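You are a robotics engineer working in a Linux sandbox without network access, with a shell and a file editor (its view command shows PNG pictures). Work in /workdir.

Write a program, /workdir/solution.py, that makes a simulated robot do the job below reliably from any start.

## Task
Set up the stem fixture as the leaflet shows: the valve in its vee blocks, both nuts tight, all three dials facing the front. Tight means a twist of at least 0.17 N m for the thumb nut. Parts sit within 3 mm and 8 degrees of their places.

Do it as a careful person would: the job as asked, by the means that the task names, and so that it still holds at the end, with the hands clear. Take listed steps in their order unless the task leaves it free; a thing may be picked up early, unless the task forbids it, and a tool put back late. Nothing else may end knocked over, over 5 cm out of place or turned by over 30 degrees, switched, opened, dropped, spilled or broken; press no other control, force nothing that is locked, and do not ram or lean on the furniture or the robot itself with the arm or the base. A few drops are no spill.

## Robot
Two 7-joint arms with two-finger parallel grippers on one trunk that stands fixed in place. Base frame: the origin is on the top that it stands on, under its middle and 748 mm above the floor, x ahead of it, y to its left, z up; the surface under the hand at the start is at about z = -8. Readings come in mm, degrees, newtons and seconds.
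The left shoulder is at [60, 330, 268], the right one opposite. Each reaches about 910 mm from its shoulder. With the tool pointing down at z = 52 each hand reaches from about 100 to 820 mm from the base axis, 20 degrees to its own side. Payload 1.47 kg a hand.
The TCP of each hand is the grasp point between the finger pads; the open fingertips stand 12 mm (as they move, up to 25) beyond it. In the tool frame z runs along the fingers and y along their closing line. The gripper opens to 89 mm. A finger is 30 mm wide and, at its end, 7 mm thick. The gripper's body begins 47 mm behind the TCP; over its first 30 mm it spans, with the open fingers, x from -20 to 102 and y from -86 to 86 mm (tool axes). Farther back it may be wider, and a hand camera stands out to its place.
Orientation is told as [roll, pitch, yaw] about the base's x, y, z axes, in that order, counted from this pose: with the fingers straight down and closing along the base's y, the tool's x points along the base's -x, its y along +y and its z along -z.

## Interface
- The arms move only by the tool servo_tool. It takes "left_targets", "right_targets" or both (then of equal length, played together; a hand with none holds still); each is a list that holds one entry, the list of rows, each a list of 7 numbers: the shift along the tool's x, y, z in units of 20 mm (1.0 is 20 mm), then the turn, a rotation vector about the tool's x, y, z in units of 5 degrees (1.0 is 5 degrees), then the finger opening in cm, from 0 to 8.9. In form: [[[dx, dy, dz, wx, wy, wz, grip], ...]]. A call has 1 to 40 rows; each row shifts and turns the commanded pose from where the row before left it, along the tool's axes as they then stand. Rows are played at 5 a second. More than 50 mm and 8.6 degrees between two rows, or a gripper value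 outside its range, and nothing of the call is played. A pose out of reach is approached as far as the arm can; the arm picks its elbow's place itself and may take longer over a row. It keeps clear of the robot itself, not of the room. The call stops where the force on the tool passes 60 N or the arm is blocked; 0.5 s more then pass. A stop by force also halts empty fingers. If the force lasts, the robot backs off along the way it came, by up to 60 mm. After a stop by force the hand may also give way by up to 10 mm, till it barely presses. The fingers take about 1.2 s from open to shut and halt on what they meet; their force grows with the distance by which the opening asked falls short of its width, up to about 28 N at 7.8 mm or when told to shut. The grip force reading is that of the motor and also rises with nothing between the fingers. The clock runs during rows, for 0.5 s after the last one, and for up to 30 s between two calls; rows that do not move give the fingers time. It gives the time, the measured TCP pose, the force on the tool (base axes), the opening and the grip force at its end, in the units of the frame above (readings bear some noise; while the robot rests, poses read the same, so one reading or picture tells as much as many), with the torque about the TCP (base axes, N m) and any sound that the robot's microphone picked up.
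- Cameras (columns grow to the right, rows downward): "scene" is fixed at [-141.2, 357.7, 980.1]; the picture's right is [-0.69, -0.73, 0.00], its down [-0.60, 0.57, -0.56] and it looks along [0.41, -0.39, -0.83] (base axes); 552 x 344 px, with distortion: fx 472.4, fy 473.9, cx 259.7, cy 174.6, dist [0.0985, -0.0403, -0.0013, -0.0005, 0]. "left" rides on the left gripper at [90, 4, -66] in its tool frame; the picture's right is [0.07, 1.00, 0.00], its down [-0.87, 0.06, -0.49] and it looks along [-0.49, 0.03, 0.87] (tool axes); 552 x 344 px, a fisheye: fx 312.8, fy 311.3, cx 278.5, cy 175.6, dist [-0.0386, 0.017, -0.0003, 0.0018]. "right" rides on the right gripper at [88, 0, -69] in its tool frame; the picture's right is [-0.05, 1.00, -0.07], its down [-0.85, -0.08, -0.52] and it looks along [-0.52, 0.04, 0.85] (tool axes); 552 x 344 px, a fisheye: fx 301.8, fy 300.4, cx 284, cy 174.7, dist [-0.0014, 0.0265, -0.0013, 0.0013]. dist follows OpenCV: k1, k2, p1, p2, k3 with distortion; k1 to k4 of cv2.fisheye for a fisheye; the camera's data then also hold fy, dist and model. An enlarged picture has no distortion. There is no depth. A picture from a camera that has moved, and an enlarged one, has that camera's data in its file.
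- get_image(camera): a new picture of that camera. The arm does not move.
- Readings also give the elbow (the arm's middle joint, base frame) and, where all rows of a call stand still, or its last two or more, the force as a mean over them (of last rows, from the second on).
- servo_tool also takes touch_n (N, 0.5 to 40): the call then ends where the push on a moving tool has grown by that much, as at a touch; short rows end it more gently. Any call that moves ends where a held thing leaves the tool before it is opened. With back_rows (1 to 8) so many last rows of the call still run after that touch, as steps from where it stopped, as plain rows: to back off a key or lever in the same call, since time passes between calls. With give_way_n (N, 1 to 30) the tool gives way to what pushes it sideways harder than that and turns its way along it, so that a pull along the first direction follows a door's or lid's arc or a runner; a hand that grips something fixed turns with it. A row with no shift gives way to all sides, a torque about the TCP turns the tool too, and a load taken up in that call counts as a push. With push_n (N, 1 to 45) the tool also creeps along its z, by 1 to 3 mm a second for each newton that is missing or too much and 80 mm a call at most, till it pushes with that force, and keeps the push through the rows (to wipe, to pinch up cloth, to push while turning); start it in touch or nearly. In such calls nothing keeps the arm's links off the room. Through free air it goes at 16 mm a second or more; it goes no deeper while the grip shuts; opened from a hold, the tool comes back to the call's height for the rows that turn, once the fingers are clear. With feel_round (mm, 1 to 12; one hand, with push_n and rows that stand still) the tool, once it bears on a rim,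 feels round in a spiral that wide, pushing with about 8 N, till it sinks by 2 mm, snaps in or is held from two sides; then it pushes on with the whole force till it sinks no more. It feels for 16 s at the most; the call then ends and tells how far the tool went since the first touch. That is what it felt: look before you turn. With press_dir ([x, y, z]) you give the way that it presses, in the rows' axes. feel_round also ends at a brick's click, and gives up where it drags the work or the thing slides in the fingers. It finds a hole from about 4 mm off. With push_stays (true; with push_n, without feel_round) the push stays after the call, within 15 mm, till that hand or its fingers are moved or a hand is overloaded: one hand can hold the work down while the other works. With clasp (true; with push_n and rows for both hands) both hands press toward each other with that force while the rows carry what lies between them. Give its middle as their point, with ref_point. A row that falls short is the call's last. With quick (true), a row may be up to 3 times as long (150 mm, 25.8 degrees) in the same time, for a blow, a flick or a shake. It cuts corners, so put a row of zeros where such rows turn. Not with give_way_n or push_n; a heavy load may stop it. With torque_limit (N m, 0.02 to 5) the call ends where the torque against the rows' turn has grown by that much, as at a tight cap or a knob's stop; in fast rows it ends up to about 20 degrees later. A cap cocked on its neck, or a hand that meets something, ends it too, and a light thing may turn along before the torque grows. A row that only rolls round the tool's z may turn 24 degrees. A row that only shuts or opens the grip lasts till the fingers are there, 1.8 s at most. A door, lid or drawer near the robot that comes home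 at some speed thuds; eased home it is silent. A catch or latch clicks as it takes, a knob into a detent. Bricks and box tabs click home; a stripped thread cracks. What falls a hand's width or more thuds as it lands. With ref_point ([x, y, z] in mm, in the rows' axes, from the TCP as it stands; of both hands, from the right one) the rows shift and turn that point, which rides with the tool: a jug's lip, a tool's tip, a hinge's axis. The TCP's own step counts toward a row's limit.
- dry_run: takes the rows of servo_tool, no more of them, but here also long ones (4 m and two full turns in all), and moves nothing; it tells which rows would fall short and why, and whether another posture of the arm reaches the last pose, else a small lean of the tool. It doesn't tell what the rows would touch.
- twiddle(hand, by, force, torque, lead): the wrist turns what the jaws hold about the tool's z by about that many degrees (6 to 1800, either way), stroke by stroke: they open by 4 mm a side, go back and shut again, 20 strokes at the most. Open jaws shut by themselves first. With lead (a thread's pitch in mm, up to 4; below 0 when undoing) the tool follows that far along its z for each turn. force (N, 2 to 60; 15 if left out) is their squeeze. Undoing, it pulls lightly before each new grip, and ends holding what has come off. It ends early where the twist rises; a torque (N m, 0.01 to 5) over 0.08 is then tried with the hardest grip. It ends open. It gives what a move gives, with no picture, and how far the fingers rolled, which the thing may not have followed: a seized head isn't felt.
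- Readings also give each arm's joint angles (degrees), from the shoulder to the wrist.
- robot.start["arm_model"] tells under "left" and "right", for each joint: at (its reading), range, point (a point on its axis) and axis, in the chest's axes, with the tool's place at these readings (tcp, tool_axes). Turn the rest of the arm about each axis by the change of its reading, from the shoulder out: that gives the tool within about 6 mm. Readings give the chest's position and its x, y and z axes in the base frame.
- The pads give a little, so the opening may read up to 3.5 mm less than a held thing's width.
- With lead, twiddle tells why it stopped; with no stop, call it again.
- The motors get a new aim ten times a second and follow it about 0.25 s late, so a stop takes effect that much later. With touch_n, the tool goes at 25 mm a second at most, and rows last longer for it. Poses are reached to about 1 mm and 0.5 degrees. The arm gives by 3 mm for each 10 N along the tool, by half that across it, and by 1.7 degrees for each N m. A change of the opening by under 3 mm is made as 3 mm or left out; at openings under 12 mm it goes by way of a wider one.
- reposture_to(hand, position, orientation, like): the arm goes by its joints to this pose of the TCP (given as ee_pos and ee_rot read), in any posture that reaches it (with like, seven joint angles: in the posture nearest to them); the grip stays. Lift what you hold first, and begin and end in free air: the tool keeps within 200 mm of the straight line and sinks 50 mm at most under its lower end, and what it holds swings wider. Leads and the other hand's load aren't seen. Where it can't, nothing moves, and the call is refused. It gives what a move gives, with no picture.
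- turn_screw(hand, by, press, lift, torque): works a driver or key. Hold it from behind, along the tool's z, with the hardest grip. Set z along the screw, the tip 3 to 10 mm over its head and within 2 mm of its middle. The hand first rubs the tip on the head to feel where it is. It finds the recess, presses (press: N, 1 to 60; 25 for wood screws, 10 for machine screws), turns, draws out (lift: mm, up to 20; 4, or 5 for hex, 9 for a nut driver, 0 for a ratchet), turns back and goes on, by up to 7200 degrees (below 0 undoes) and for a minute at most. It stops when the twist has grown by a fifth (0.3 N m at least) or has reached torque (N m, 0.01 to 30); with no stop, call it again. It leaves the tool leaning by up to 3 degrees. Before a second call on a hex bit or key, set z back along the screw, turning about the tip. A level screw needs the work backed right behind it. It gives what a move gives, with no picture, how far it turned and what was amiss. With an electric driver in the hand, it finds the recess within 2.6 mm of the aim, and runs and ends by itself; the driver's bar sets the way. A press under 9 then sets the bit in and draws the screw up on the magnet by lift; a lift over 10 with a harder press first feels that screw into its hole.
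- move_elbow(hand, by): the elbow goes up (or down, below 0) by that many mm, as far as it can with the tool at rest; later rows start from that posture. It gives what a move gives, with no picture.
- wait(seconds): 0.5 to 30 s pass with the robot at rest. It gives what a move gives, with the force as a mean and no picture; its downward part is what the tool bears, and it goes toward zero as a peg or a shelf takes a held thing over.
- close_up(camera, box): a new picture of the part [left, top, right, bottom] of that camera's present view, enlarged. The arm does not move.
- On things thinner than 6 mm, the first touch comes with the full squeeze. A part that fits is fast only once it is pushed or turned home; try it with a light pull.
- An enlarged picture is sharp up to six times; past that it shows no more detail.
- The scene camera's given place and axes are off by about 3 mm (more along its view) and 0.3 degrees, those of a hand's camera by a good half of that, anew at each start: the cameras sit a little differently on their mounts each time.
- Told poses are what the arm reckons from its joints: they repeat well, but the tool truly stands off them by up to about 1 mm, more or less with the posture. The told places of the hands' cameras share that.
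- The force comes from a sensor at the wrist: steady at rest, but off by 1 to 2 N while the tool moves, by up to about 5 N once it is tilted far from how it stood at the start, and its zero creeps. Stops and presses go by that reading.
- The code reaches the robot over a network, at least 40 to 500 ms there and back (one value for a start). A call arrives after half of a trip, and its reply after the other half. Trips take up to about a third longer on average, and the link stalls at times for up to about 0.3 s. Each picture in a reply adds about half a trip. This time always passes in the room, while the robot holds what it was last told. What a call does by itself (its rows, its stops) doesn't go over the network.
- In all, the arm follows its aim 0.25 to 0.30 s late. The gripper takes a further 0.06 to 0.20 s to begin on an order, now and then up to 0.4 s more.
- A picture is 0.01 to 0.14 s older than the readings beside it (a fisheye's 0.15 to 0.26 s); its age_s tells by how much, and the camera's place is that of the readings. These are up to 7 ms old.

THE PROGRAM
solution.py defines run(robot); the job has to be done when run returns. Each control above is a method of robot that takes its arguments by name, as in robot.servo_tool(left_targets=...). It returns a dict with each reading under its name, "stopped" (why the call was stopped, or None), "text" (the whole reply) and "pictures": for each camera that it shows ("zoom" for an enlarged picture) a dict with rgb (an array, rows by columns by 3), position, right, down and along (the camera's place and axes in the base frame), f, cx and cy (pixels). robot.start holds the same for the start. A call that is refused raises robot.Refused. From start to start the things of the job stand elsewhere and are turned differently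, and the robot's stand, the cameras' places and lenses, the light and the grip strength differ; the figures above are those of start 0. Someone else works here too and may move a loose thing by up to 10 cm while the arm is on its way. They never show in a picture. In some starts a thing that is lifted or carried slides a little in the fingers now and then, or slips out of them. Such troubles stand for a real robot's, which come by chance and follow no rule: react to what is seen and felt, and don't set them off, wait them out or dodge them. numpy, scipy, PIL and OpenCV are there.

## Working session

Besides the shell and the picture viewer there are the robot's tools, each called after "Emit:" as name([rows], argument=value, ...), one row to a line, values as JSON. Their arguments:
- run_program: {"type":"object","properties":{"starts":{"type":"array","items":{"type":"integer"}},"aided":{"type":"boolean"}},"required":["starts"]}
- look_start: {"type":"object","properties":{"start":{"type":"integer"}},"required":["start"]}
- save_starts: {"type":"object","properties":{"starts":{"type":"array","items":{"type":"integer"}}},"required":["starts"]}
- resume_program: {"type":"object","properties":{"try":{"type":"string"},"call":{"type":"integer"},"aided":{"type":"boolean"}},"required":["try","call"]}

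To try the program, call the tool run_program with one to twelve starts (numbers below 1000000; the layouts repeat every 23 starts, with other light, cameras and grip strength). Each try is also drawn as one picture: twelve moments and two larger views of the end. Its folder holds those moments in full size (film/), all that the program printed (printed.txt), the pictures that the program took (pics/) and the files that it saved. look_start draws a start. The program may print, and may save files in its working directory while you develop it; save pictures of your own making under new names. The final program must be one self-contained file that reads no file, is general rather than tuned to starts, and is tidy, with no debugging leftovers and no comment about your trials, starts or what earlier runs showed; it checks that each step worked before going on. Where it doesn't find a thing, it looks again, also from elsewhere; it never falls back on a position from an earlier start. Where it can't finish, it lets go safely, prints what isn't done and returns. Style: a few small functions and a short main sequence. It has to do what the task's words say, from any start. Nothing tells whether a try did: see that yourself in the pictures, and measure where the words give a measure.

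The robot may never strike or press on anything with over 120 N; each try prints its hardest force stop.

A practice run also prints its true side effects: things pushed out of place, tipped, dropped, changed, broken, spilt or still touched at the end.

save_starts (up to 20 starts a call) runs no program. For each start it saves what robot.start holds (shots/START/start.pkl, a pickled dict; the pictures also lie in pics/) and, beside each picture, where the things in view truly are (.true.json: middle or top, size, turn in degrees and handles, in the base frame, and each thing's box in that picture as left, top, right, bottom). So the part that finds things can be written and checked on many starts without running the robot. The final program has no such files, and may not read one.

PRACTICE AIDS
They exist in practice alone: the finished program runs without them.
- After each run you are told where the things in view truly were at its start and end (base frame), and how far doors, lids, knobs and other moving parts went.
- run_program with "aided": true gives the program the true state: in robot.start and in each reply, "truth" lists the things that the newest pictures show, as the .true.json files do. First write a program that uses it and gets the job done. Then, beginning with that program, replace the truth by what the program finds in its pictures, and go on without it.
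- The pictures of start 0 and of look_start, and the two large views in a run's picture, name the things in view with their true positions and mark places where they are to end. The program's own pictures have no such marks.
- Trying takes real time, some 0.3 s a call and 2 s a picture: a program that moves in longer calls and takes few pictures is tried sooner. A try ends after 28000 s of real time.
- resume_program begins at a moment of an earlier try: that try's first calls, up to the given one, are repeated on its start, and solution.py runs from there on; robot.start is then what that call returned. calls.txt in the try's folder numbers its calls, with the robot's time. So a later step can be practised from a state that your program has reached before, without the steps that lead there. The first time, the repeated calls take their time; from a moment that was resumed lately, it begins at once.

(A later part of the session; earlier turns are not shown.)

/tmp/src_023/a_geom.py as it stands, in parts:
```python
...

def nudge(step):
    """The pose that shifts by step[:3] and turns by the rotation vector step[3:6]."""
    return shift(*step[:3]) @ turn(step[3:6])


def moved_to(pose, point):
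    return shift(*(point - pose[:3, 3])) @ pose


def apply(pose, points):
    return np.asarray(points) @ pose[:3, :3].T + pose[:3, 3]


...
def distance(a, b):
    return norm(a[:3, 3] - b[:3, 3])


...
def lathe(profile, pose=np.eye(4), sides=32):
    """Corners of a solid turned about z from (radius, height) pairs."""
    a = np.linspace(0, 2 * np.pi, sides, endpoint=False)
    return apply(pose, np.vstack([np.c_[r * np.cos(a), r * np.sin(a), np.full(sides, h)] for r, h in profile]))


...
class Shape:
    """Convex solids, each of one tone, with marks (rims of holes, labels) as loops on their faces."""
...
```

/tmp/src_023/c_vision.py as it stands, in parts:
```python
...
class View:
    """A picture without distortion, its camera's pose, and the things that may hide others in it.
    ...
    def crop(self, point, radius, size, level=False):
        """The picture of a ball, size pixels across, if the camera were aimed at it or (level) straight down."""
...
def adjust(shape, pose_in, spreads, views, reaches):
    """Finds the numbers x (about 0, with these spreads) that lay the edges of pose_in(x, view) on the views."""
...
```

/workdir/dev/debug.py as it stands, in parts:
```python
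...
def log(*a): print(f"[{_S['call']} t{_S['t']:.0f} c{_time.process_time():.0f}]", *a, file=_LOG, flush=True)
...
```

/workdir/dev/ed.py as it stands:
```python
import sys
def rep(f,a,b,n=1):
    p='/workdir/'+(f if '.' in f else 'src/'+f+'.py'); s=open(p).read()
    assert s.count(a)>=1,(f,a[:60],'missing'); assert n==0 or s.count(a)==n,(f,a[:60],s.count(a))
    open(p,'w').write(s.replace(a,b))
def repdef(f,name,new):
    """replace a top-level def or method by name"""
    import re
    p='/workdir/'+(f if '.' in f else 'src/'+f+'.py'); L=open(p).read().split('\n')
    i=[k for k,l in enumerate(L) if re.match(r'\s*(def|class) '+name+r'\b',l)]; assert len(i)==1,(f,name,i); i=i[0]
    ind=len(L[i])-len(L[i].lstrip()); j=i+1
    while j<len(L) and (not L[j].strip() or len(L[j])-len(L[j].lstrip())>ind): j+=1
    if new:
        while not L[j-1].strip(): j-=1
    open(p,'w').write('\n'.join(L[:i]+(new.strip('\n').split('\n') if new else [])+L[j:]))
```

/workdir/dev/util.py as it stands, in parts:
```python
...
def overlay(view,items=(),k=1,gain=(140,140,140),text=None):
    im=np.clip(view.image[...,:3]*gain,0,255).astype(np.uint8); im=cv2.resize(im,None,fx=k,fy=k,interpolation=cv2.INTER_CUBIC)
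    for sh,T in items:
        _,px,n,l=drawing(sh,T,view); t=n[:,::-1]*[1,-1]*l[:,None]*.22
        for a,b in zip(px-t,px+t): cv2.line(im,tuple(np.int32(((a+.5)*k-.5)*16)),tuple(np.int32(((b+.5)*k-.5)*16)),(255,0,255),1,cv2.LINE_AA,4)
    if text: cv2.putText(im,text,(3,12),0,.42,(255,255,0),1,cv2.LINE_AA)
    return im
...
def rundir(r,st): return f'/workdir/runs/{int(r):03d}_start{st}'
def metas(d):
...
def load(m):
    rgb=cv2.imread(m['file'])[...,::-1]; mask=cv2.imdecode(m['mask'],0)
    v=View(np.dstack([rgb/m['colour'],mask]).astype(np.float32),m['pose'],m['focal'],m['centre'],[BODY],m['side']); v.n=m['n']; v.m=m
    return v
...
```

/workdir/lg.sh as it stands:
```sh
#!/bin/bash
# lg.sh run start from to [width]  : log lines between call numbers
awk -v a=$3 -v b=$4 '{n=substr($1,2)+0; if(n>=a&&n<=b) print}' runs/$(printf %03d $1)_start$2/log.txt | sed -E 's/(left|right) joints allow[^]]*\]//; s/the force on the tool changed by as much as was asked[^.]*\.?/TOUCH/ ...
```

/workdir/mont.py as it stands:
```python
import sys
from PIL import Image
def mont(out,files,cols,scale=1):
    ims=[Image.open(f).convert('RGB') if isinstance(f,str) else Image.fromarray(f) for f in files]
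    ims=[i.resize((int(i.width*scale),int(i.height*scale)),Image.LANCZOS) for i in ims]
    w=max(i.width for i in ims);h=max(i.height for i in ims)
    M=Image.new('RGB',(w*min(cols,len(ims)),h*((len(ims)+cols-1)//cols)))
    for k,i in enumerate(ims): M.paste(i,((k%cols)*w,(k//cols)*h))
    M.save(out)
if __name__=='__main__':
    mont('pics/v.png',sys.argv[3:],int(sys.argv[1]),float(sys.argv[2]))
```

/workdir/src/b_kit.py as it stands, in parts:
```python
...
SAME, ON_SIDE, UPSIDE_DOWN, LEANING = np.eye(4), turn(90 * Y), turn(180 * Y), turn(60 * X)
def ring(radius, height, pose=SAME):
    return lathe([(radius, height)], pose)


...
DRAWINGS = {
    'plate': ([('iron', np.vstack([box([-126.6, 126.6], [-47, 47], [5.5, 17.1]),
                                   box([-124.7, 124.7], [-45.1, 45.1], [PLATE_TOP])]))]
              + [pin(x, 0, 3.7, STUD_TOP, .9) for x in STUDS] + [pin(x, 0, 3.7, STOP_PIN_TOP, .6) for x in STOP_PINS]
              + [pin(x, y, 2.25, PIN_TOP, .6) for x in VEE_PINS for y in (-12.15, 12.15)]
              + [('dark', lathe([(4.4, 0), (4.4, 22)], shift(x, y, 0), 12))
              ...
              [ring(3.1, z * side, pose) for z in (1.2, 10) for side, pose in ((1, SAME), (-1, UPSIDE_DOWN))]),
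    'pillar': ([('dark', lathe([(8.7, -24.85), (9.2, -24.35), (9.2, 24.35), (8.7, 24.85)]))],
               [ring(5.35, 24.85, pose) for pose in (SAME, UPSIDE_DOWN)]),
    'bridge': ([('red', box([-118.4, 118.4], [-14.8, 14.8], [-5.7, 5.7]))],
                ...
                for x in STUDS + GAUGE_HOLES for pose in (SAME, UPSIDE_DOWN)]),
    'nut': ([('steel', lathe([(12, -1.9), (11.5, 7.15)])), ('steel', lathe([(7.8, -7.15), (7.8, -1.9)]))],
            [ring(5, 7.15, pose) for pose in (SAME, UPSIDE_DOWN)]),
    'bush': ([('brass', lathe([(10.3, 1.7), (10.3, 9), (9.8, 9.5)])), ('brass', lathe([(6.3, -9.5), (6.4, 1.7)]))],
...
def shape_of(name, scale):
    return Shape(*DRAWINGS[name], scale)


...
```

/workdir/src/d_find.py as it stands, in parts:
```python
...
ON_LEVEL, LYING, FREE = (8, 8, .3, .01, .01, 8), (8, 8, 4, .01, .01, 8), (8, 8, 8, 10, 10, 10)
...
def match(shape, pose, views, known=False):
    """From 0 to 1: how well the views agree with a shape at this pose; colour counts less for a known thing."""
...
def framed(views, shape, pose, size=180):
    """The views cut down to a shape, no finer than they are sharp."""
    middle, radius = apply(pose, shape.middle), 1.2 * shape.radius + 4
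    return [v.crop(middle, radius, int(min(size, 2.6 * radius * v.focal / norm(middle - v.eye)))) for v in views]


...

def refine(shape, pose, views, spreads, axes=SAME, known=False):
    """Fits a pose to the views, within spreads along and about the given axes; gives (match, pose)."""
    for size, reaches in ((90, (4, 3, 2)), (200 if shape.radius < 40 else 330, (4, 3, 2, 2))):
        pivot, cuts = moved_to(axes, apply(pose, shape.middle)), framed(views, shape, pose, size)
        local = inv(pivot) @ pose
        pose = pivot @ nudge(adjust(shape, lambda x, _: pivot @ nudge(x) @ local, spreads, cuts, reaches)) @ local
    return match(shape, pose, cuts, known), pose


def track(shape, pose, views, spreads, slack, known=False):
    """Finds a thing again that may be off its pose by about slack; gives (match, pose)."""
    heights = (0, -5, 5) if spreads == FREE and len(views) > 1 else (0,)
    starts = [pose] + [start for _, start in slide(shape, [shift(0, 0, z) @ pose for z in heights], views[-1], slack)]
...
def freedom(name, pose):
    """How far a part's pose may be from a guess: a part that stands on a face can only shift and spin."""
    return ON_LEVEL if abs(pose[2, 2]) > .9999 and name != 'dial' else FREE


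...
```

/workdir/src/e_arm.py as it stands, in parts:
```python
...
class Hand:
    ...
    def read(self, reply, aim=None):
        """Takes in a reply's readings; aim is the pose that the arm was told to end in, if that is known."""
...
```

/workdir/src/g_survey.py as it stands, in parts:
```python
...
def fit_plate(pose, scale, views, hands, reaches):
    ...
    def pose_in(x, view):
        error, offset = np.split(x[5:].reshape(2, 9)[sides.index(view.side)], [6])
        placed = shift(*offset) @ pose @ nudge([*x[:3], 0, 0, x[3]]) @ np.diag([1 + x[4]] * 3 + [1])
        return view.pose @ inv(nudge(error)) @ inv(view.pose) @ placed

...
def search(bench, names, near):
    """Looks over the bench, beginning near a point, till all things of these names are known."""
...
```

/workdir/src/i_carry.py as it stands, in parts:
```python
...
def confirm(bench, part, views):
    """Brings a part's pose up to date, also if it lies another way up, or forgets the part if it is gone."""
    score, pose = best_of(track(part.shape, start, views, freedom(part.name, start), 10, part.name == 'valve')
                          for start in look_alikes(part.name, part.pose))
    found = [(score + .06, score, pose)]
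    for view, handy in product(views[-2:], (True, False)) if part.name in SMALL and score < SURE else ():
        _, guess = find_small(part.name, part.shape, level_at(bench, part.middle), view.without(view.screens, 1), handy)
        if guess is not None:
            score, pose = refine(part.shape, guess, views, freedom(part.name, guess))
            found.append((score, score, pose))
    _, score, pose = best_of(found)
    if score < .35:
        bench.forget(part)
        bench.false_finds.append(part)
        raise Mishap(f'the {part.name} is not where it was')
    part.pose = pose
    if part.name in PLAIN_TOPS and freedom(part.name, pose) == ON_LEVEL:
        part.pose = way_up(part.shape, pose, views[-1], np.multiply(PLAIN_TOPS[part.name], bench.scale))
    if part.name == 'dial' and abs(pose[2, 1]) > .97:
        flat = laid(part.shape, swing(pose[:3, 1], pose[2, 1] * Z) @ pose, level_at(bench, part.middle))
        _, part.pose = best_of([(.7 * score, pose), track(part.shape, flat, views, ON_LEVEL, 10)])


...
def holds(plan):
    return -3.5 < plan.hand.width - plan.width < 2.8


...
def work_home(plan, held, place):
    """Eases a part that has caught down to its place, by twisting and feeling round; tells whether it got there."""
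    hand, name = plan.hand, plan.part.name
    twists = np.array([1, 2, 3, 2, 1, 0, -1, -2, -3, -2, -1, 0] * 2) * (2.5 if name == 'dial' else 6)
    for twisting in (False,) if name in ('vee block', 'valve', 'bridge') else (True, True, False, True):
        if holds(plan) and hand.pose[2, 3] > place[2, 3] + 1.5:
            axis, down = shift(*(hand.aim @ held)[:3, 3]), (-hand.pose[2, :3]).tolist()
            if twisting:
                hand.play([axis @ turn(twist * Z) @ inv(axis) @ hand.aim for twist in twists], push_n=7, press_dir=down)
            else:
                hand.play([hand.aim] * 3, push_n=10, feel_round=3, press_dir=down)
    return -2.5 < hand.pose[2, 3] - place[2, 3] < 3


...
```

```bash
cd /workdir && cat > /tmp/t.py <<'E'
exec(open('/workdir/dev/util.py').read())
D=pickle.load(open('/tmp/close.pkl','rb'))
@lru_cache(None)
def sh(name,scale,kr):
    so,ma=DRAWINGS[name]; k=np.array([kr,kr,1]); return Shape([(t,c*k) for t,c in so],[m*k for m in ma],scale)
ks=(.97,.985,1,1.015,1.03,1.045)
for name in ('nut','bush','end stop','pillar'):
    by={}
    for nm,run,n,scale,p,s,v,c in D:
        if nm!=name: continue
        V=View(v['image'].astype(np.float32),v['pose'],v['focal'],v['centre'])
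        by.setdefault((int(run.split('start')[1])%23,run,scale),[]).append([refine(sh(name,scale,k),p,[V],ON_LEVEL)[0] for k in ks])
    print(name, np.mean([x for v in by.values() for x in v],0))
    if name=='nut':
        for k,v in sorted(by.items()): print('  ',k,np.mean(v,0), ks[np.mean(v,0).argmax()])
    else: print('  ',[(k[0],ks[np.mean(v,0).argmax()]) for k,v in sorted(by.items())])
E
python3 /tmp/t.py
```

```text
nut [0.32 0.42 0.6  0.67 0.55 0.44]
   (0, '021_start23', np.float64(0.998)) [0.3  0.36 0.5  0.65 0.63 0.51] 1.015
   (0, '024_start46', np.float64(0.999)) [0.32 0.43 0.6  0.68 0.58 0.44] 1.015
   (1, '021_start24', np.float64(0.999)) [0.32 0.38 0.55 0.6  0.49 0.38] 1.015
   (1, '024_start47', np.float64(0.998)) [0.34 0.44 0.57 0.61 0.51 0.42] 1.015
   (2, '023_start25', np.float64(1.05)) [0.33 0.4  0.59 0.65 0.54 0.39] 1.015
   (3, '023_start26', np.float64(1.0)) [0.31 0.43 0.61 0.63 0.51 0.43] 1.015
   (3, '024_start26', np.float64(0.998)) [0.31 0.4  0.55 0.61 0.54 0.45] 1.015
   (4, '021_start27', np.float64(1.001)) [0.36 0.47 0.66 0.7  0.57 0.43] 1.015
   (4, '024_start50', np.float64(1.0)) [0.34 0.47 0.67 0.67 0.52 0.41] 1.015
   (5, '021_start28', np.float64(0.992)) [0.35 0.46 0.69 0.75 0.6  0.47] 1.015
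   (5, '024_start51', np.float64(0.994)) [0.34 0.42 0.58 0.7  0.63 0.47] 1.015
   (6, '023_start29', np.float64(0.987)) [0.32 0.43 0.63 0.66 0.54 0.41] 1.015
   (7, '021_start30', np.float64(1.055)) [0.31 0.42 0.61 0.62 0.49 0.42] 1.015
   (8, '023_start31', np.float64(1.028)) [0.36 0.48 0.68 0.72 0.58 0.45] 1.015
   (9, '024_start55', np.float64(1.049)) [0.35 0.48 0.65 0.66 0.5  0.4 ] 1.015
   (10, '023_start33', np.float64(1.026)) [0.33 0.44 0.65 0.7  0.56 0.45] 1.015
   (11, '021_start11', np.float64(0.986)) [0.34 0.45 0.66 0.7  0.52 0.43] 1.015
   (11, '021_start34', np.float64(0.986)) [0.32 0.41 0.62 0.66 0.51 0.41] 1.015
   (11, '023_start34', np.float64(0.987)) [0.32 0.41 0.63 0.72 0.56 0.42] 1.015
   (11, '024_start57', np.float64(0.989)) [0.3  0.36 0.47 0.64 0.66 0.52] 1.03
   (12, '021_start35', np.float64(0.994)) [0.31 0.39 0.56 0.6  0.5  0.41] 1.015
   (13, '023_start36', np.float64(1.011)) [0.27 0.38 0.58 0.59 0.42 0.41] 1.015
   (14, '021_start37', np.float64(1.009)) [0.31 0.4  0.61 0.65 0.53 0.41] 1.015
   (15, '023_start38', np.float64(0.992)) [0.34 0.42 0.59 0.7  0.64 0.48] 1.015
   (16, '023_start39', np.float64(1.064)) [0.32 0.43 0.66 0.71 0.53 0.39] 1.015
   (17, '024_start40', np.float64(1.007)) [0.34 0.43 0.68 0.76 0.62 0.46] 1.015
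   (18, '024_start41', np.float64(0.994)) [0.31 0.35 0.43 0.52 0.53 0.45] 1.03
   (19, '024_start42', np.float64(1.05)) [0.34 0.44 0.68 0.75 0.62 0.47] 1.015
   (20, '021_start43', np.float64(1.022)) [0.35 0.45 0.66 0.77 0.66 0.48] 1.015
   (21, '024_start44', np.float64(1.023)) [0.34 0.43 0.68 0.75 0.6  0.44] 1.015
   (22, '024_start45', np.float64(1.002)) [0.29 0.4  0.57 0.59 0.48 0.36] 1.015
bush [0.45 0.61 0.69 0.63 0.46 0.37]
   [(0, 1), (0, 1), (1, 1), (1, 1), (2, 1), (3, 1), (3, 1), (4, 1), (4, 1), (5, 1), (5, 1), (6, 1), (7, 1), (8, 1), (9, 1), (10, 1), (11, 1), (11, 1), (12, 1), (13, 1), (14, 1), (15, 1), (16, 1), (17, 1), (18, 1), (19, 1), (20, 1), (21, 1), (22, 1)]
end stop [0.51 0.6  0.64 0.61 0.52 0.44]
   [(0, 1), (0, 1), (1, 1), (1, 1), (2, 1), (3, 1), (3, 1), (4, 1), (4, 1), (5, 1), (5, 1), (6, 1), (7, 1), (8, 1), (9, 1), (10, 1), (11, 1), (11, 1), (11, 1), (11, 1.015), (12, 1), (13, 1), (14, 1), (15, 1), (16, 1), (17, 1), (18, 1), (19, 1), (20, 1), (21, 1), (22, 1)]
pillar [0.51 0.59 0.67 0.7  0.68 0.62]
   [(0, 1.015), (0, 1.015), (1, 1.015), (1, 1.03), (2, 1.015), (3, 1.015), (3, 1.03), (4, 1.015), (4, 1.015), (5, 1.015), (5, 1.015), (6, 1.015), (7, 1.015), (8, 1.015), (9, 1.015), (10, 1.015), (11, 1), (11, 1.015), (11, 1.015), (11, 1.03), (12, 1.015), (13, 1.015), (14, 1.015), (15, 1.015), (16, 1.015), (17, 1.015), (18, 1.015), (19, 1.015), (20, 1.015), (21, 1.015), (22, 1.015)]
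```

```bash
cd /workdir && cat > /tmp/e.py <<'E'
exec(open('/workdir/dev/ed.py').read())
rep('b_kit',"""lathe([(12, -1.9), (11.5, 7.15)])), ('steel', lathe([(7.8, -7.15), (7.8, -1.9)]))],
            [ring(5, 7.15""","""lathe([(12.2, -1.9), (11.65, 7.15)])), ('steel', lathe([(7.8, -7.15), (7.8, -1.9)]))],
            [ring(5.05, 7.15""")
rep('b_kit',"""lathe([(8.7, -24.85), (9.2, -24.35), (9.2, 24.35), (8.7, 24.85)]))],
               [ring(5.35""","""lathe([(8.8, -24.85), (9.35, -24.35), (9.35, 24.35), (8.8, 24.85)]))],
               [ring(5.4""")
repdef('d_find','refine','''def refine(shape, pose, views, spreads, axes=SAME, known=False):
    """Fits a pose to the views, within spreads along and about the given axes; gives (match, pose).

    The thing may look a percent larger or smaller than its shape.
    """
    for size, reaches in ((90, (4, 3, 2)), (200 if shape.radius < 40 else 330, (4, 3, 2, 2))):
        pivot, cuts = moved_to(axes, apply(pose, shape.middle)), framed(views, shape, pose, size)
        local = inv(pivot) @ pose
        x = adjust(shape, lambda x, _: pivot @ nudge(x[:6]) @ grown(x[6]) @ local, (*spreads, .008), cuts, reaches)
        pose = pivot @ nudge(x[:6]) @ local
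    return match(shape, pivot @ nudge(x[:6]) @ grown(x[6]) @ local, cuts, known), pose
''')
rep('g_survey',"np.diag([1 + x[4]] * 3 + [1])","grown(x[4])")
rep('a_geom',"def nudge(",'''def grown(share):
    return np.diag([1 + share] * 3 + [1])


def nudge(''')
rep('i_carry',"""    found = [(score + .06, score, pose)]
""","""    found = [(score + .06 + .05 * (freedom(part.name, pose) == ON_LEVEL), score, pose)]
""")
rep('i_carry',"""            found.append((score, score, pose))
""","""            found.append((score + .05 * (freedom(part.name, pose) == ON_LEVEL), score, pose))
""")
rep('i_carry',"""        if holds(plan) and hand.pose[2, 3] > place[2, 3] + 1.5:
""","""        if holds(plan) and hand.pose[2, 3] > place[2, 3] + 1.5 and norm((hand.pose - place)[:2, 3]) < 4.5:
""")
rep('i_carry',"""    return -2.5 < hand.pose[2, 3] - place[2, 3] < 3
""","""    return -2.5 < hand.pose[2, 3] - place[2, 3] < 3 and norm((hand.pose - place)[:2, 3]) < 4.5
""")
E
python3 /tmp/e.py; sed -n 1,92p src/a_geom.py; cat > /tmp/t.py <<'E'
exec(open('/workdir/dev/util.py').read())
D=pickle.load(open('/tmp/close.pkl','rb'))
for name in ('nut','bush','end stop','pillar','vee block'):
    o=[]
    for nm,run,n,scale,p,s,v,c in D:
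        if nm!=name: continue
        V=View(v['image'].astype(np.float32),v['pose'],v['focal'],v['centre'])
        s2,p2=refine(shape_of(name,scale),p,[V],ON_LEVEL); o.append((s,s2,distance(p,p2)))
    o=np.array(o); print(name,len(o),np.percentile(o[:,0],[0,5,25,50]),np.percentile(o[:,1],[0,5,25,50]),o[:,2].max())
import re
o=[]
for f in sorted(glob.glob('runs/02[134]_start*/log.txt')):
    last=None
    for line in open(f):
        m=re.search(r'\. [lr] \d+ (\{.*\})? *\[([^\]]*)\]',line)
        if m: last=np.array(m[2].split(),float)
        m=re.search(r'work_home \[ ?\[[\d.]+ ([a-z ]+).*\(([-\d. ]+)\|[^(]*-> True',line)
        if m: o.append((round(norm((last-np.array(m[2].split(),float))[:2]),1),m[1],f[5:-8],line[:6]))
print(sorted(o)[-14:],len(o))
E
python3 /tmp/t.py
```

```text
"""Sets up the stem fixture: finds the parts with the hand cameras and fits them in the leaflet's order.

Lengths are in mm and angles in degrees; a pose is a 4 x 4 matrix in the base frame.
"""
from contextlib import suppress
from copy import copy
from dataclasses import dataclass
from functools import cached_property, lru_cache
from itertools import product

import cv2
import numpy as np
from numpy.lib.stride_tricks import sliding_window_view
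from numpy.linalg import inv, norm
from scipy.spatial import ConvexHull
from scipy.spatial.transform import Rotation

# ---------------------------------------------------------------- poses

X, Y, Z = np.eye(3)


def shift(x, y, z):
    pose = np.eye(4)
    pose[:3, 3] = x, y, z
    return pose


def turn(vector):
    pose = np.eye(4)
    pose[:3, :3] = cv2.Rodrigues(np.radians(np.asarray(vector, float)))[0]
    return pose


def grown(share):
    return np.diag([1 + share] * 3 + [1])


def nudge(step):
    """The pose that shifts by step[:3] and turns by the rotation vector step[3:6]."""
    return shift(*step[:3]) @ turn(step[3:6])


def moved_to(pose, point):
    return shift(*(point - pose[:3, 3])) @ pose


def apply(pose, points):
    return np.asarray(points) @ pose[:3, :3].T + pose[:3, 3]


def apply_each(poses, point):
    return poses[:, :3, :3] @ point + poses[:, :3, 3]


def rotation_vector(pose):
    return Rotation.from_matrix(pose[..., :3, :3]).as_rotvec(degrees=True)


def unit(vector):
    return vector / (norm(vector, axis=-1, keepdims=True) + 1e-12)


def angle(a, b):
    return np.degrees(np.arccos(np.clip((unit(a) * unit(b)).sum(-1), -1, 1)))


def bearing(vector):
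    return np.degrees(np.arctan2(vector[..., 1], vector[..., 0]))


def distance(a, b):
    return norm(a[:3, 3] - b[:3, 3])


def swing(a, b):
    """The least turn that takes direction a to direction b."""
    return turn(unit(np.cross(a, b)) * angle(a, b))


def spins(count, span=360):
    return np.array([turn(Z * span * k / count) for k in range(count)])


# ---------------------------------------------------------------- shapes

def box(xs, ys, zs):
    return np.array(list(product(xs, ys, zs)), float)


def lathe(profile, pose=np.eye(4), sides=32):
    """Corners of a solid turned about z from (radius, height) pairs."""
nut 65 [0.3  0.43 0.56 0.6 ] [0.31 0.58 0.63 0.68] 0.44323525140074754
bush 105 [0.01 0.21 0.7  0.75] [0.01 0.21 0.7  0.74] 0.06062836365550347
end stop 62 [0.49 0.56 0.61 0.65] [0.47 0.55 0.61 0.64] 0.24248033543526443
pillar 63 [0.43 0.47 0.65 0.68] [0.48 0.56 0.67 0.72] 0.5780967515920145
vee block 70 [0.67 0.7  0.77 0.8 ] [0.67 0.69 0.78 0.8 ] 0.18116531273699524
[(np.float64(2.5), 'valve', '024_start41', '[235 t'), (np.float64(2.5), 'vee block', '021_start23', '[150 t'), (np.float64(2.6), 'bush', '021_start28', '[643 t'), (np.float64(2.6), 'valve', '021_start34', '[322 t'), (np.float64(2.7), 'valve', '024_start47', '[260 t'), (np.float64(2.8), 'nut', '021_start34', '[459 t'), (np.float64(2.9), 'bridge', '023_start26', '[337 t'), (np.float64(2.9), 'bridge', '023_start36', '[330 t'), (np.float64(2.9), 'nut', '024_start40', '[371 t'), (np.float64(3.5), 'dial', '021_start30', '[528 t'), (np.float64(5.1), 'bush', '023_start26', '[907 t'), (np.float64(5.9), 'bush', '023_start26', '[798 t'), (np.float64(6.4), 'bush', '023_start26', '[692 t'), (np.float64(14.8), 'nut', '024_start57', '[617 t')] 481
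```

```bash
cd /workdir && ./lg.sh 24 44 502 600 170 | grep -E 'pic|small|track|MISHAP|confirm' | head -50;  ./lg.sh 24 26 724 800 200 | grep -Ev ' err |move_elbow|free_spot|reposture|452\.|track|small' | head -40
```

```text
[502] pic 81 right [326.9 -59.3 75. ] 39 f 1224
[508] pic 82 right [310. -248.8 4.5] 39 f 1157
[508] track [(310.0 -248.8 4.5|x0 z0/146) [v82] [8 8 0.30 0.01 0.01 8] 10 False] -> [0.00 (310.0 -248.8 4.5|x0 z0/146)]
[508] MISHAP the bush is not where it was
[512] pic 83 right [310. -248.8 -5.2] 240 f 438
[513] pic 84 right [307.3 -251.6 12.8] 72 f 1546
[513] small bush True [0.37 (308.0 -248.5 4.5|x-0 z0/-133)]
[513] note_small [v84 [307.3 -251.6 12.8] 0.50] -> 0.29 cpu 1.5
[517] pic 85 right [300. 140. -5.2] 240 f 440
[521] pic 86 right [540. 180. -5.2] 240 f 440
[527] pic 87 left [140. 340. -5.2] 240 f 424
[533] pic 88 right [420. -580. -5.2] 240 f 440
[538] pic 89 right [60. -460. -5.2] 240 f 438
[542] pic 90 right [540. -260. -5.2] 240 f 438
[543] pic 91 right [346.3 -166.3 12.8] 72 f 1396
[543] note_small [v91 [346.3 -166.3 12.8] 0.50] -> 0.14 cpu 1.6
[544] pic 92 right [347.8 -202.8 12.8] 72 f 1428
[544] note_small [v92 [347.8 -202.8 12.8] 0.50] -> 0 cpu 1.4
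[545] pic 93 right [408.5 -359.5 12.8] 72 f 1548
[545] small bush False [0.35 (424.6 -372.8 11.5|x-180 z74/177)]
[545] small nut False [0.40 (406.8 -333.6 15.6|x-95 z78/-94)]
[545] note_small [v93 [408.5 -359.5 12.8] 0.50] -> 0.35 cpu 1.7
[546] pic 94 right [347.9 -137.6 12.8] 72 f 1390
[546] note_small [v94 [347.9 -137.6 12.8] 0.50] -> 0 cpu 1.9
[547] pic 95 right [347.6 -378. 12.8] 72 f 1516
[547] note_small [v95 [347.6 -378. 12.8] 0.50] -> 0.04 cpu 2.2
[551] pic 96 right [408.5 -359.5 12.8] 72 f 911
[551] small nut False [0.33 (398.5 -339.3 14.6|x85 z93/-94)]
[551] note_small [v96 [408.5 -359.5 12.8] 0.42] -> 0.18 cpu 1.6
[555] pic 97 right [100. -380. -5.2] 240 f 440
[562] pic 98 right [100. -300. -5.2] 240 f 438
[566] pic 99 right [310. -248.8 -5.2] 240 f 440
[567] pic 100 right [307.5 -250.4 12.8] 72 f 1531
[567] small bush True [0.52 (307.8 -248.6 4.5|x1 z0/118)]
[567] note_small [v100 [307.5 -250.4 12.8] 0.50] -> 0.44 cpu 1.9
[571] pic 101 right [307.5 -250.4 12.8] 72 f 915
[571] small bush True [0.53 (308.3 -248.9 4.5|x1 z0/145)]
[571] note_small [v101 [307.5 -250.4 12.8] 0.42] -> 0.45 cpu 1.9
[577] pic 102 right [308.3 -248.9 4.5] 39 f 1168
[577] track [(308.3 -248.9 4.5|x1 z0/145) [v102] [8 8 0.30 0.01 0.01 8] 10 False] -> [0.00 (308.3 -248.9 4.5|x1 z0/145)]
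[577] MISHAP the bush is not where it was
[581] pic 103 right [308.3 -248.9 -5.2] 240 f 440
[582] pic 104 right [306.4 -251.2 12.8] 72 f 1546
[582] small bush True [0.34 (308.0 -248.6 4.5|x0 z0/-108)]
[582] note_small [v104 [306.4 -251.2 12.8] 0.50] -> 0.18 cpu 1.7
[586] pic 105 right [300. 140. -5.2] 240 f 438
[590] pic 106 right [540. 180. -5.2] 240 f 440
[596] pic 107 left [140. 340. -5.2] 240 f 425
[724] pic 125 right [313.6 73.4 91.8] 68 f 878
[724] refine seat 0.64 shift [-0.1 0.6 0.7] turn [-0.3 -0.3 -0.1]
[724] refine seat 0.12 shift [0.4 0.5 0.9] turn [-0.5 0.6 -2.9]
[724] refine seat 0.13 shift [-0.2 0.7 0.3] turn [-0.2 0.6 -5.9]
[724] refine seat 0.12 shift [0. -0. 0.9] turn [-0.6 -0.5 2.5]
[724] refine seat 0.14 shift [-0.2 0.4 1.5] turn [-1. -0.2 3.1]
[724] refine seat 0.23 shift [0.6 0.3 0.2] turn [-0.2 0.2 11.9]
[724] refine seat 0.48 shift [-0.4 0.6 0.6] turn [-0.1 0.1 -0.3]
[724] refine seat 0.18 shift [0.5 0.5 0.8] turn [-0.5 0.5 -8.2]
[724] refine seat 0.13 shift [-0.2 0.9 1.7] turn [-0.2 -0.2 -3.6]
[724] refine seat 0.11 shift [0. 0.1 0.9] turn [-0.4 -0.5 1.3]
[724] refine seat 0.13 shift [-0.2 0.2 0.6] turn [-0.8 -0.1 1.3]
[724] refine seat 0.24 shift [-0.1 -0.1 0.7] turn [-0.6 -0.2 15. ]
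[724] check_seat [dial(313.7 73.4 109.2|x-92 z0/101) 2] -> None cpu 2.0
[724] face_front [dial(313.7 73.4 109.2|x-92 z0/101) (313.7 73.4 109.2|x-92 z0/101)] -> True cpu 2.0
[724] STEP 15 dial 43.0
[724] plan_move [dial(144.2 -304.6 17.8|x101 z73/-69) <(24, 4, 4)> <(24,)>] -> [53.55 dial(144.2 -304.6 17.8|x101 z73/-69) right 17.76 (153.7 -328.2 29.4|x104 z114/112) (310.8 -16.0 136.9|x-92 z173/88
[724] plan_move [dial(144.2 -304.6 17.8|x101 z73/-69) <(24, 4, 4)> <(24,)>] -> [53.55 dial(144.2 -304.6 17.8|x101 z73/-69) right 17.76 (153.7 -328.2 29.4|x104 z114/112) (310.8 -16.0 136.9|x-92 z173/88
[724] plan_move [dial(144.2 -304.6 17.8|x101 z73/-69) <(48, 4, 4)> [0.00 0.00 0.00 0.00 0.00 0.00]] -> [58.65 dial(144.2 -304.6 17.8|x101 z73/-69) right 17.76 (153.9 -327.3 38.1|x107 z129/113) (181.1 
[724] plan_move [dial(168.4 74.5 17.5|x-120 z75/60) <(24, 4, 4)> <(24,)>] -> [3.81 dial(168.4 74.5 17.5|x-120 z75/60) right 17.76 (169.5 76.4 34.4|x60 z172/-120) (310.4 -28.1 115.7|x88 z113/88)]
[728] . r 16 [202.1 -306.6 138.1] [-27 -3 -104] F [-0.9 -0.1 0.4] w 88.1 
[730] pic 126 right [138.2 -289.1 12.8] 68 f 839
[732] . r 18 [182.2 -232.5 138.5] [-24 12 -6] F [-0.7 0. 0.2] w 88.1 
[734] pic 127 right [138.2 -289.1 12.8] 68 f 840
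[734] confirm [dial(144.2 -304.9 17.4|x-87 z74/-68) [v126 v127]] -> None cpu 3.2
[734] plan_move [dial(144.2 -304.9 17.4|x-87 z74/-68) <(24, 4, 4)> <(24,)>] -> [42.43 dial(144.2 -304.9 17.4|x-87 z74/-68) right 17.76 (155.9 -331.8 33.6|x105 z136/116) (311.2 -5.1 141.9|x88 z150/-92)
[735] dry right hand would fall short: row 9, 10, 11, 12, 13, 14, 15 (row 9: the arm would meet the robot's body; short by 9.0 mm and 7.0 degrees; no clear posture reaches the last pose from here)
[735] plan_move [dial(144.2 -304.9 17.4|x-87 z74/-68) <(24, 4, 4)> <(24,)>] -> [45.23 dial(144.2 -304.9 17.4|x-87 z74/-68) right 17.76 (155.9 -331.8 33.6|x105 z136/116) (311.2 -5.1 141.9|x88 z150/-92)
[736] dry right hand would fall short: row 9, 10, 11, 12, 13, 14, 15 (row 9: the arm would meet the robot's body; short by 9.0 mm and 7.0 degrees; no clear posture reaches the last pose from here)
[736] plan_move [dial(144.2 -304.9 17.4|x-87 z74/-68) <(24, 4, 4)> <(24,)>] -> [48.03 dial(144.2 -304.9 17.4|x-87 z74/-68) right 17.76 (155.9 -331.8 33.6|x105 z136/116) (311.2 -5.1 141.9|x88 z150/-92)
[737] dry right hand would fall short: row 9, 10, 11, 12, 13, 14, 15 (row 9: the arm would meet the robot's body; short by 9.0 mm and 7.0 degrees; no clear posture reaches the last pose from here)
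[737] plan_move [dial(144.2 -304.9 17.4|x-87 z74/-68) <(24, 4, 4)> <(24,)>] -> [50.83 dial(144.2 -304.9 17.4|x-87 z74/-68) right 17.76 (155.9 -331.8 33.6|x105 z136/116) (311.2 -5.1 141.9|x88 z150/-92)
[738] dry right hand would fall short: row 9, 10, 11, 12, 13, 14, 15 (row 9: the arm would meet the robot's body; short by 9.0 mm and 7.0 degrees; no clear posture reaches the last pose from here)
[738] plan_move [dial(144.2 -304.9 17.4|x-87 z74/-68) <(24, 4, 4)> <(24,)>] -> [53.63 dial(144.2 -304.9 17.4|x-87 z74/-68) right 17.76 (155.9 -331.8 33.6|x105 z136/116) (311.2 -5.1 141.9|x88 z150/-92)
[739] dry right hand would fall short: row 9, 10, 11, 12, 13, 14, 15 (row 9: the arm would meet the robot's body; short by 9.0 mm and 7.0 degrees; no clear posture reaches the last pose from here)
[739] plan_move [dial(144.2 -304.9 17.4|x-87 z74/-68) <(24, 4, 4)> <(24,)>] -> [54.48 dial(144.2 -304.9 17.4|x-87 z74/-68) right 17.76 (154.2 -328.5 28.7|x98 z114/113) (311.0 -8.7 136.9|x88 z172/-92)]
[740] dry right hand would fall short: row 9, 10, 11, 12, 13, 14, 15 (row 9: the arm would meet the robot's body; short by 8.0 mm and 7.0 degrees; no clear posture reaches the last pose from here)
[740] plan_move [dial(144.2 -304.9 17.4|x-87 z74/-68) <(24, 4, 4)> <(24,)>] -> [56.91 dial(144.2 -304.9 17.4|x-87 z74/-68) right 17.76 (155.9 -331.8 33.6|x105 z136/116) (311.2 -5.1 141.9|x88 z150/-92)
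[741] dry right hand would fall short: row 9, 10, 11, 12, 13, 14, 15 (row 9: the arm would meet the robot's body; short by 9.0 mm and 7.0 degrees; no clear posture reaches the last pose from here)
[741] plan_move [dial(144.2 -304.9 17.4|x-87 z74/-68) <(24, 4, 4)> <(24,)>] -> [57.75 dial(144.2 -304.9 17.4|x-87 z74/-68) right 17.76 (154.2 -328.5 28.7|x98 z114/113) (311.0 -8.7 136.9|x88 z172/-92)]
```

```bash
cd /workdir && cat > /tmp/t.py <<'E'
exec(open('/workdir/dev/util.py').read())
ims=[]
for st,ns,r in ((44,(82,84,100,101),60),(26,(126,127),90)):
    ms=metas(rundir(24,st))
    for n in ns: ims.append(overlay(load(ms[n]).crop(ms[n]['point'],r,400),[],gain=(110,143,115),text=str(n)))
mont('pics/v.png',ims,3,1)
E
python3 /tmp/t.py; ./lg.sh 24 26 742 1406 250 | grep -E 'plan_shove|MISHAP|pic |confirm|\. [lr] ' | cut -c1-230| head -40;  ./lg.sh 24 44 502 508 250 | grep -E "plan_move|\. r"
```

```text
[748] . r 12 [210.5 -322.4 132.4] [-21 22 -68] F [-0.3 -0.3 0.3] w 88.1 
[750] pic 128 right [137.9 -289.5 12.5] 68 f 843
[752] . r 12 [180.6 -232.2 137.3] [-24 12 -6] F [-0.5 -0.1 0.3] w 88.1 
[754] pic 129 right [137.9 -289.5 12.5] 68 f 837
[754] confirm [dial(144.4 -304.6 18.0|x-82 z74/-68) [v128 v129]] -> None cpu 3.6
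[766] plan_shove [dial(144.4 -304.6 18.0|x-82 z74/-68)] -> [6.95 dial(144.4 -304.6 18.0|x-82 z74/-68) right 0 (163.0 -304.6 62.3|x180 z130/180) (166.7 -244.7 62.3|x180 z130/180)] cpu 2.4
[770] . r 10 [162.7 -304.4 112. ] [0 50 0] F [-0.6 -0.2 0.3] w 88.1 
[771] . r 1 [162.9 -304.3 112.1] [0 50 0] F [-0.4 -0.2 0.1] w 0.0 
[772] . r 17 {'touch_n': 3.5} [163.4 -304.5 100.9] [0 50 0] F [-0.9 0.3 0.4] w 0.0 
[773] . r 18 {'touch_n': 10} [163.4 -304.5 100.9] [0 50 0] F [-0.8 0.1 0.5] w 0.0 right hand out of reach, approached as far as the arm can: row 1 (row 1: the arm would meet the robot's body; short by 3.0 mm and 0.0 degrees)
[774] . r 3 [162.9 -304.6 160.9] [0 50 0] F [-0.6 0.2 -0.2] w 0.0 
[776] . r 10 [167.3 -155.8 336.9] [-12 10 -23] F [-1. -0.2 -0.1] w 88.3 
[778] pic 130 right [142. -229.2 -1.3] 240 f 443
[779] pic 131 right [154.3 -322.5 16.7] 72 f 1647
[781] . r 11 [210.2 -321.2 133. ] [-21 22 -67] F [-0.9 0.4 0.3] w 88.3 
[783] pic 132 right [138.4 -289.2 12.8] 68 f 843
[785] . r 12 [181.8 -233.3 137.5] [-24 12 -6] F [-1. -0.3 0.1] w 88.3 
[787] pic 133 right [138.4 -289.2 12.8] 68 f 837
[787] confirm [dial(144.3 -304.6 18.0|x97 z74/-69) [v132 v133]] -> None cpu 5.0
[801] . r 12 [210.2 -322. 134.3] [-21 22 -68] F [-0.7 0.1 0.1] w 88.3 
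[803] pic 134 right [138.3 -289. 13.2] 68 f 847
[805] . r 12 [181. -232.9 138. ] [-24 12 -7] F [-0.4 0. 0.2] w 88.3 
[807] pic 135 right [138.3 -289. 13.2] 68 f 837
[807] confirm [dial(144.2 -304.7 17.8|x98 z74/-69) [v134 v135]] -> None cpu 3.8
[819] plan_shove [dial(144.2 -304.7 17.8|x98 z74/-69)] -> [6.95 dial(144.2 -304.7 17.8|x98 z74/-69) right 0 (162.8 -304.7 61.3|x180 z130/180) (166.5 -244.8 61.3|x180 z130/180)] cpu 2.6
[823] . r 10 [162.9 -304.5 111.3] [0 50 0] F [-0.3 0.2 0.1] w 88.3 
[824] . r 1 [162.8 -304.5 111.2] [0 50 0] F [-0.3 -0.1 0.3] w 0.0 
[825] . r 17 {'touch_n': 3.5} [163. -304.5 101. ] [0 50 0] F [-0.3 -0.1 0. ] w 0.0 
[826] . r 18 {'touch_n': 10} [162.6 -303.5 101. ] [0 50 0] F [-0.5 -0.3 -0.2] w 0.0 right hand out of reach, approached as far as the arm can: row 2 (row 2: the arm would meet the robot's body; short by 4.0 mm and 0.0 degrees)
[827] . r 3 [162.2 -304.1 160.4] [0 50 0] F [-0.4 -0.1 0.1] w 0.0 
[829] . r 10 [168.6 -155.3 336. ] [-13 10 -23] F [-0.4 -0.3 -0.2] w 88.3 
[831] pic 136 right [142. -229.2 -1.3] 240 f 444
[832] pic 137 right [153.6 -323.4 16.7] 72 f 1641
[834] . r 12 [204.1 -292.9 140. ] [-26 0 -85] F [-0.1 0. 0. ] w 88.3 
[836] pic 138 right [138.1 -289. 12.8] 68 f 838
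[838] . r 15 [181.1 -231.9 138.2] [-23 12 -6] F [-0.5 0.2 0. ] w 88.3 
[840] pic 139 right [138.1 -289. 12.8] 68 f 847
[840] confirm [dial(143.9 -305.2 16.7|x93 z74/-68) [v138 v139]] -> None cpu 3.7
[854] . r 5 [203.6 -268.4 138.1] [-18 18 -26] F [-0.5 0.2 0.1] w 88.3 
[856] pic 140 right [137.8 -289.7 11.9] 68 f 843
[502] plan_move [bush(310.0 -248.8 4.5|x0 z0/146) <(24, 4, 4)> <(24,)>] -> [1.79 bush(310.0 -248.8 4.5|x0 z0/146) right 20.87 (307.5 -258.5 32.6|x75 z180/-34) (315.2 -153.9 103.1|x42 z180/170)]
[502] plan_move [bush(310.0 -248.8 4.5|x0 z0/146) <(24, 4, 4)> <(24,)>] -> [1.79 bush(310.0 -248.8 4.5|x0 z0/146) right 20.87 (307.5 -258.5 32.6|x75 z180/-34) (315.2 -153.9 103.1|x42 z180/170)]
[502] plan_move [bush(310.0 -248.8 4.5|x0 z0/146) <(24, 4, 4)> <(24,)>] -> [1.79 bush(310.0 -248.8 4.5|x0 z0/146) right 20.87 (307.5 -258.5 32.6|x75 z180/-34) (315.2 -153.9 103.1|x42 z180/170)]
[506] . r 10 [307.6 -258.4 82.5] [0 0 -104] F [-0.7 0.3 0. ] w 88.5 
```

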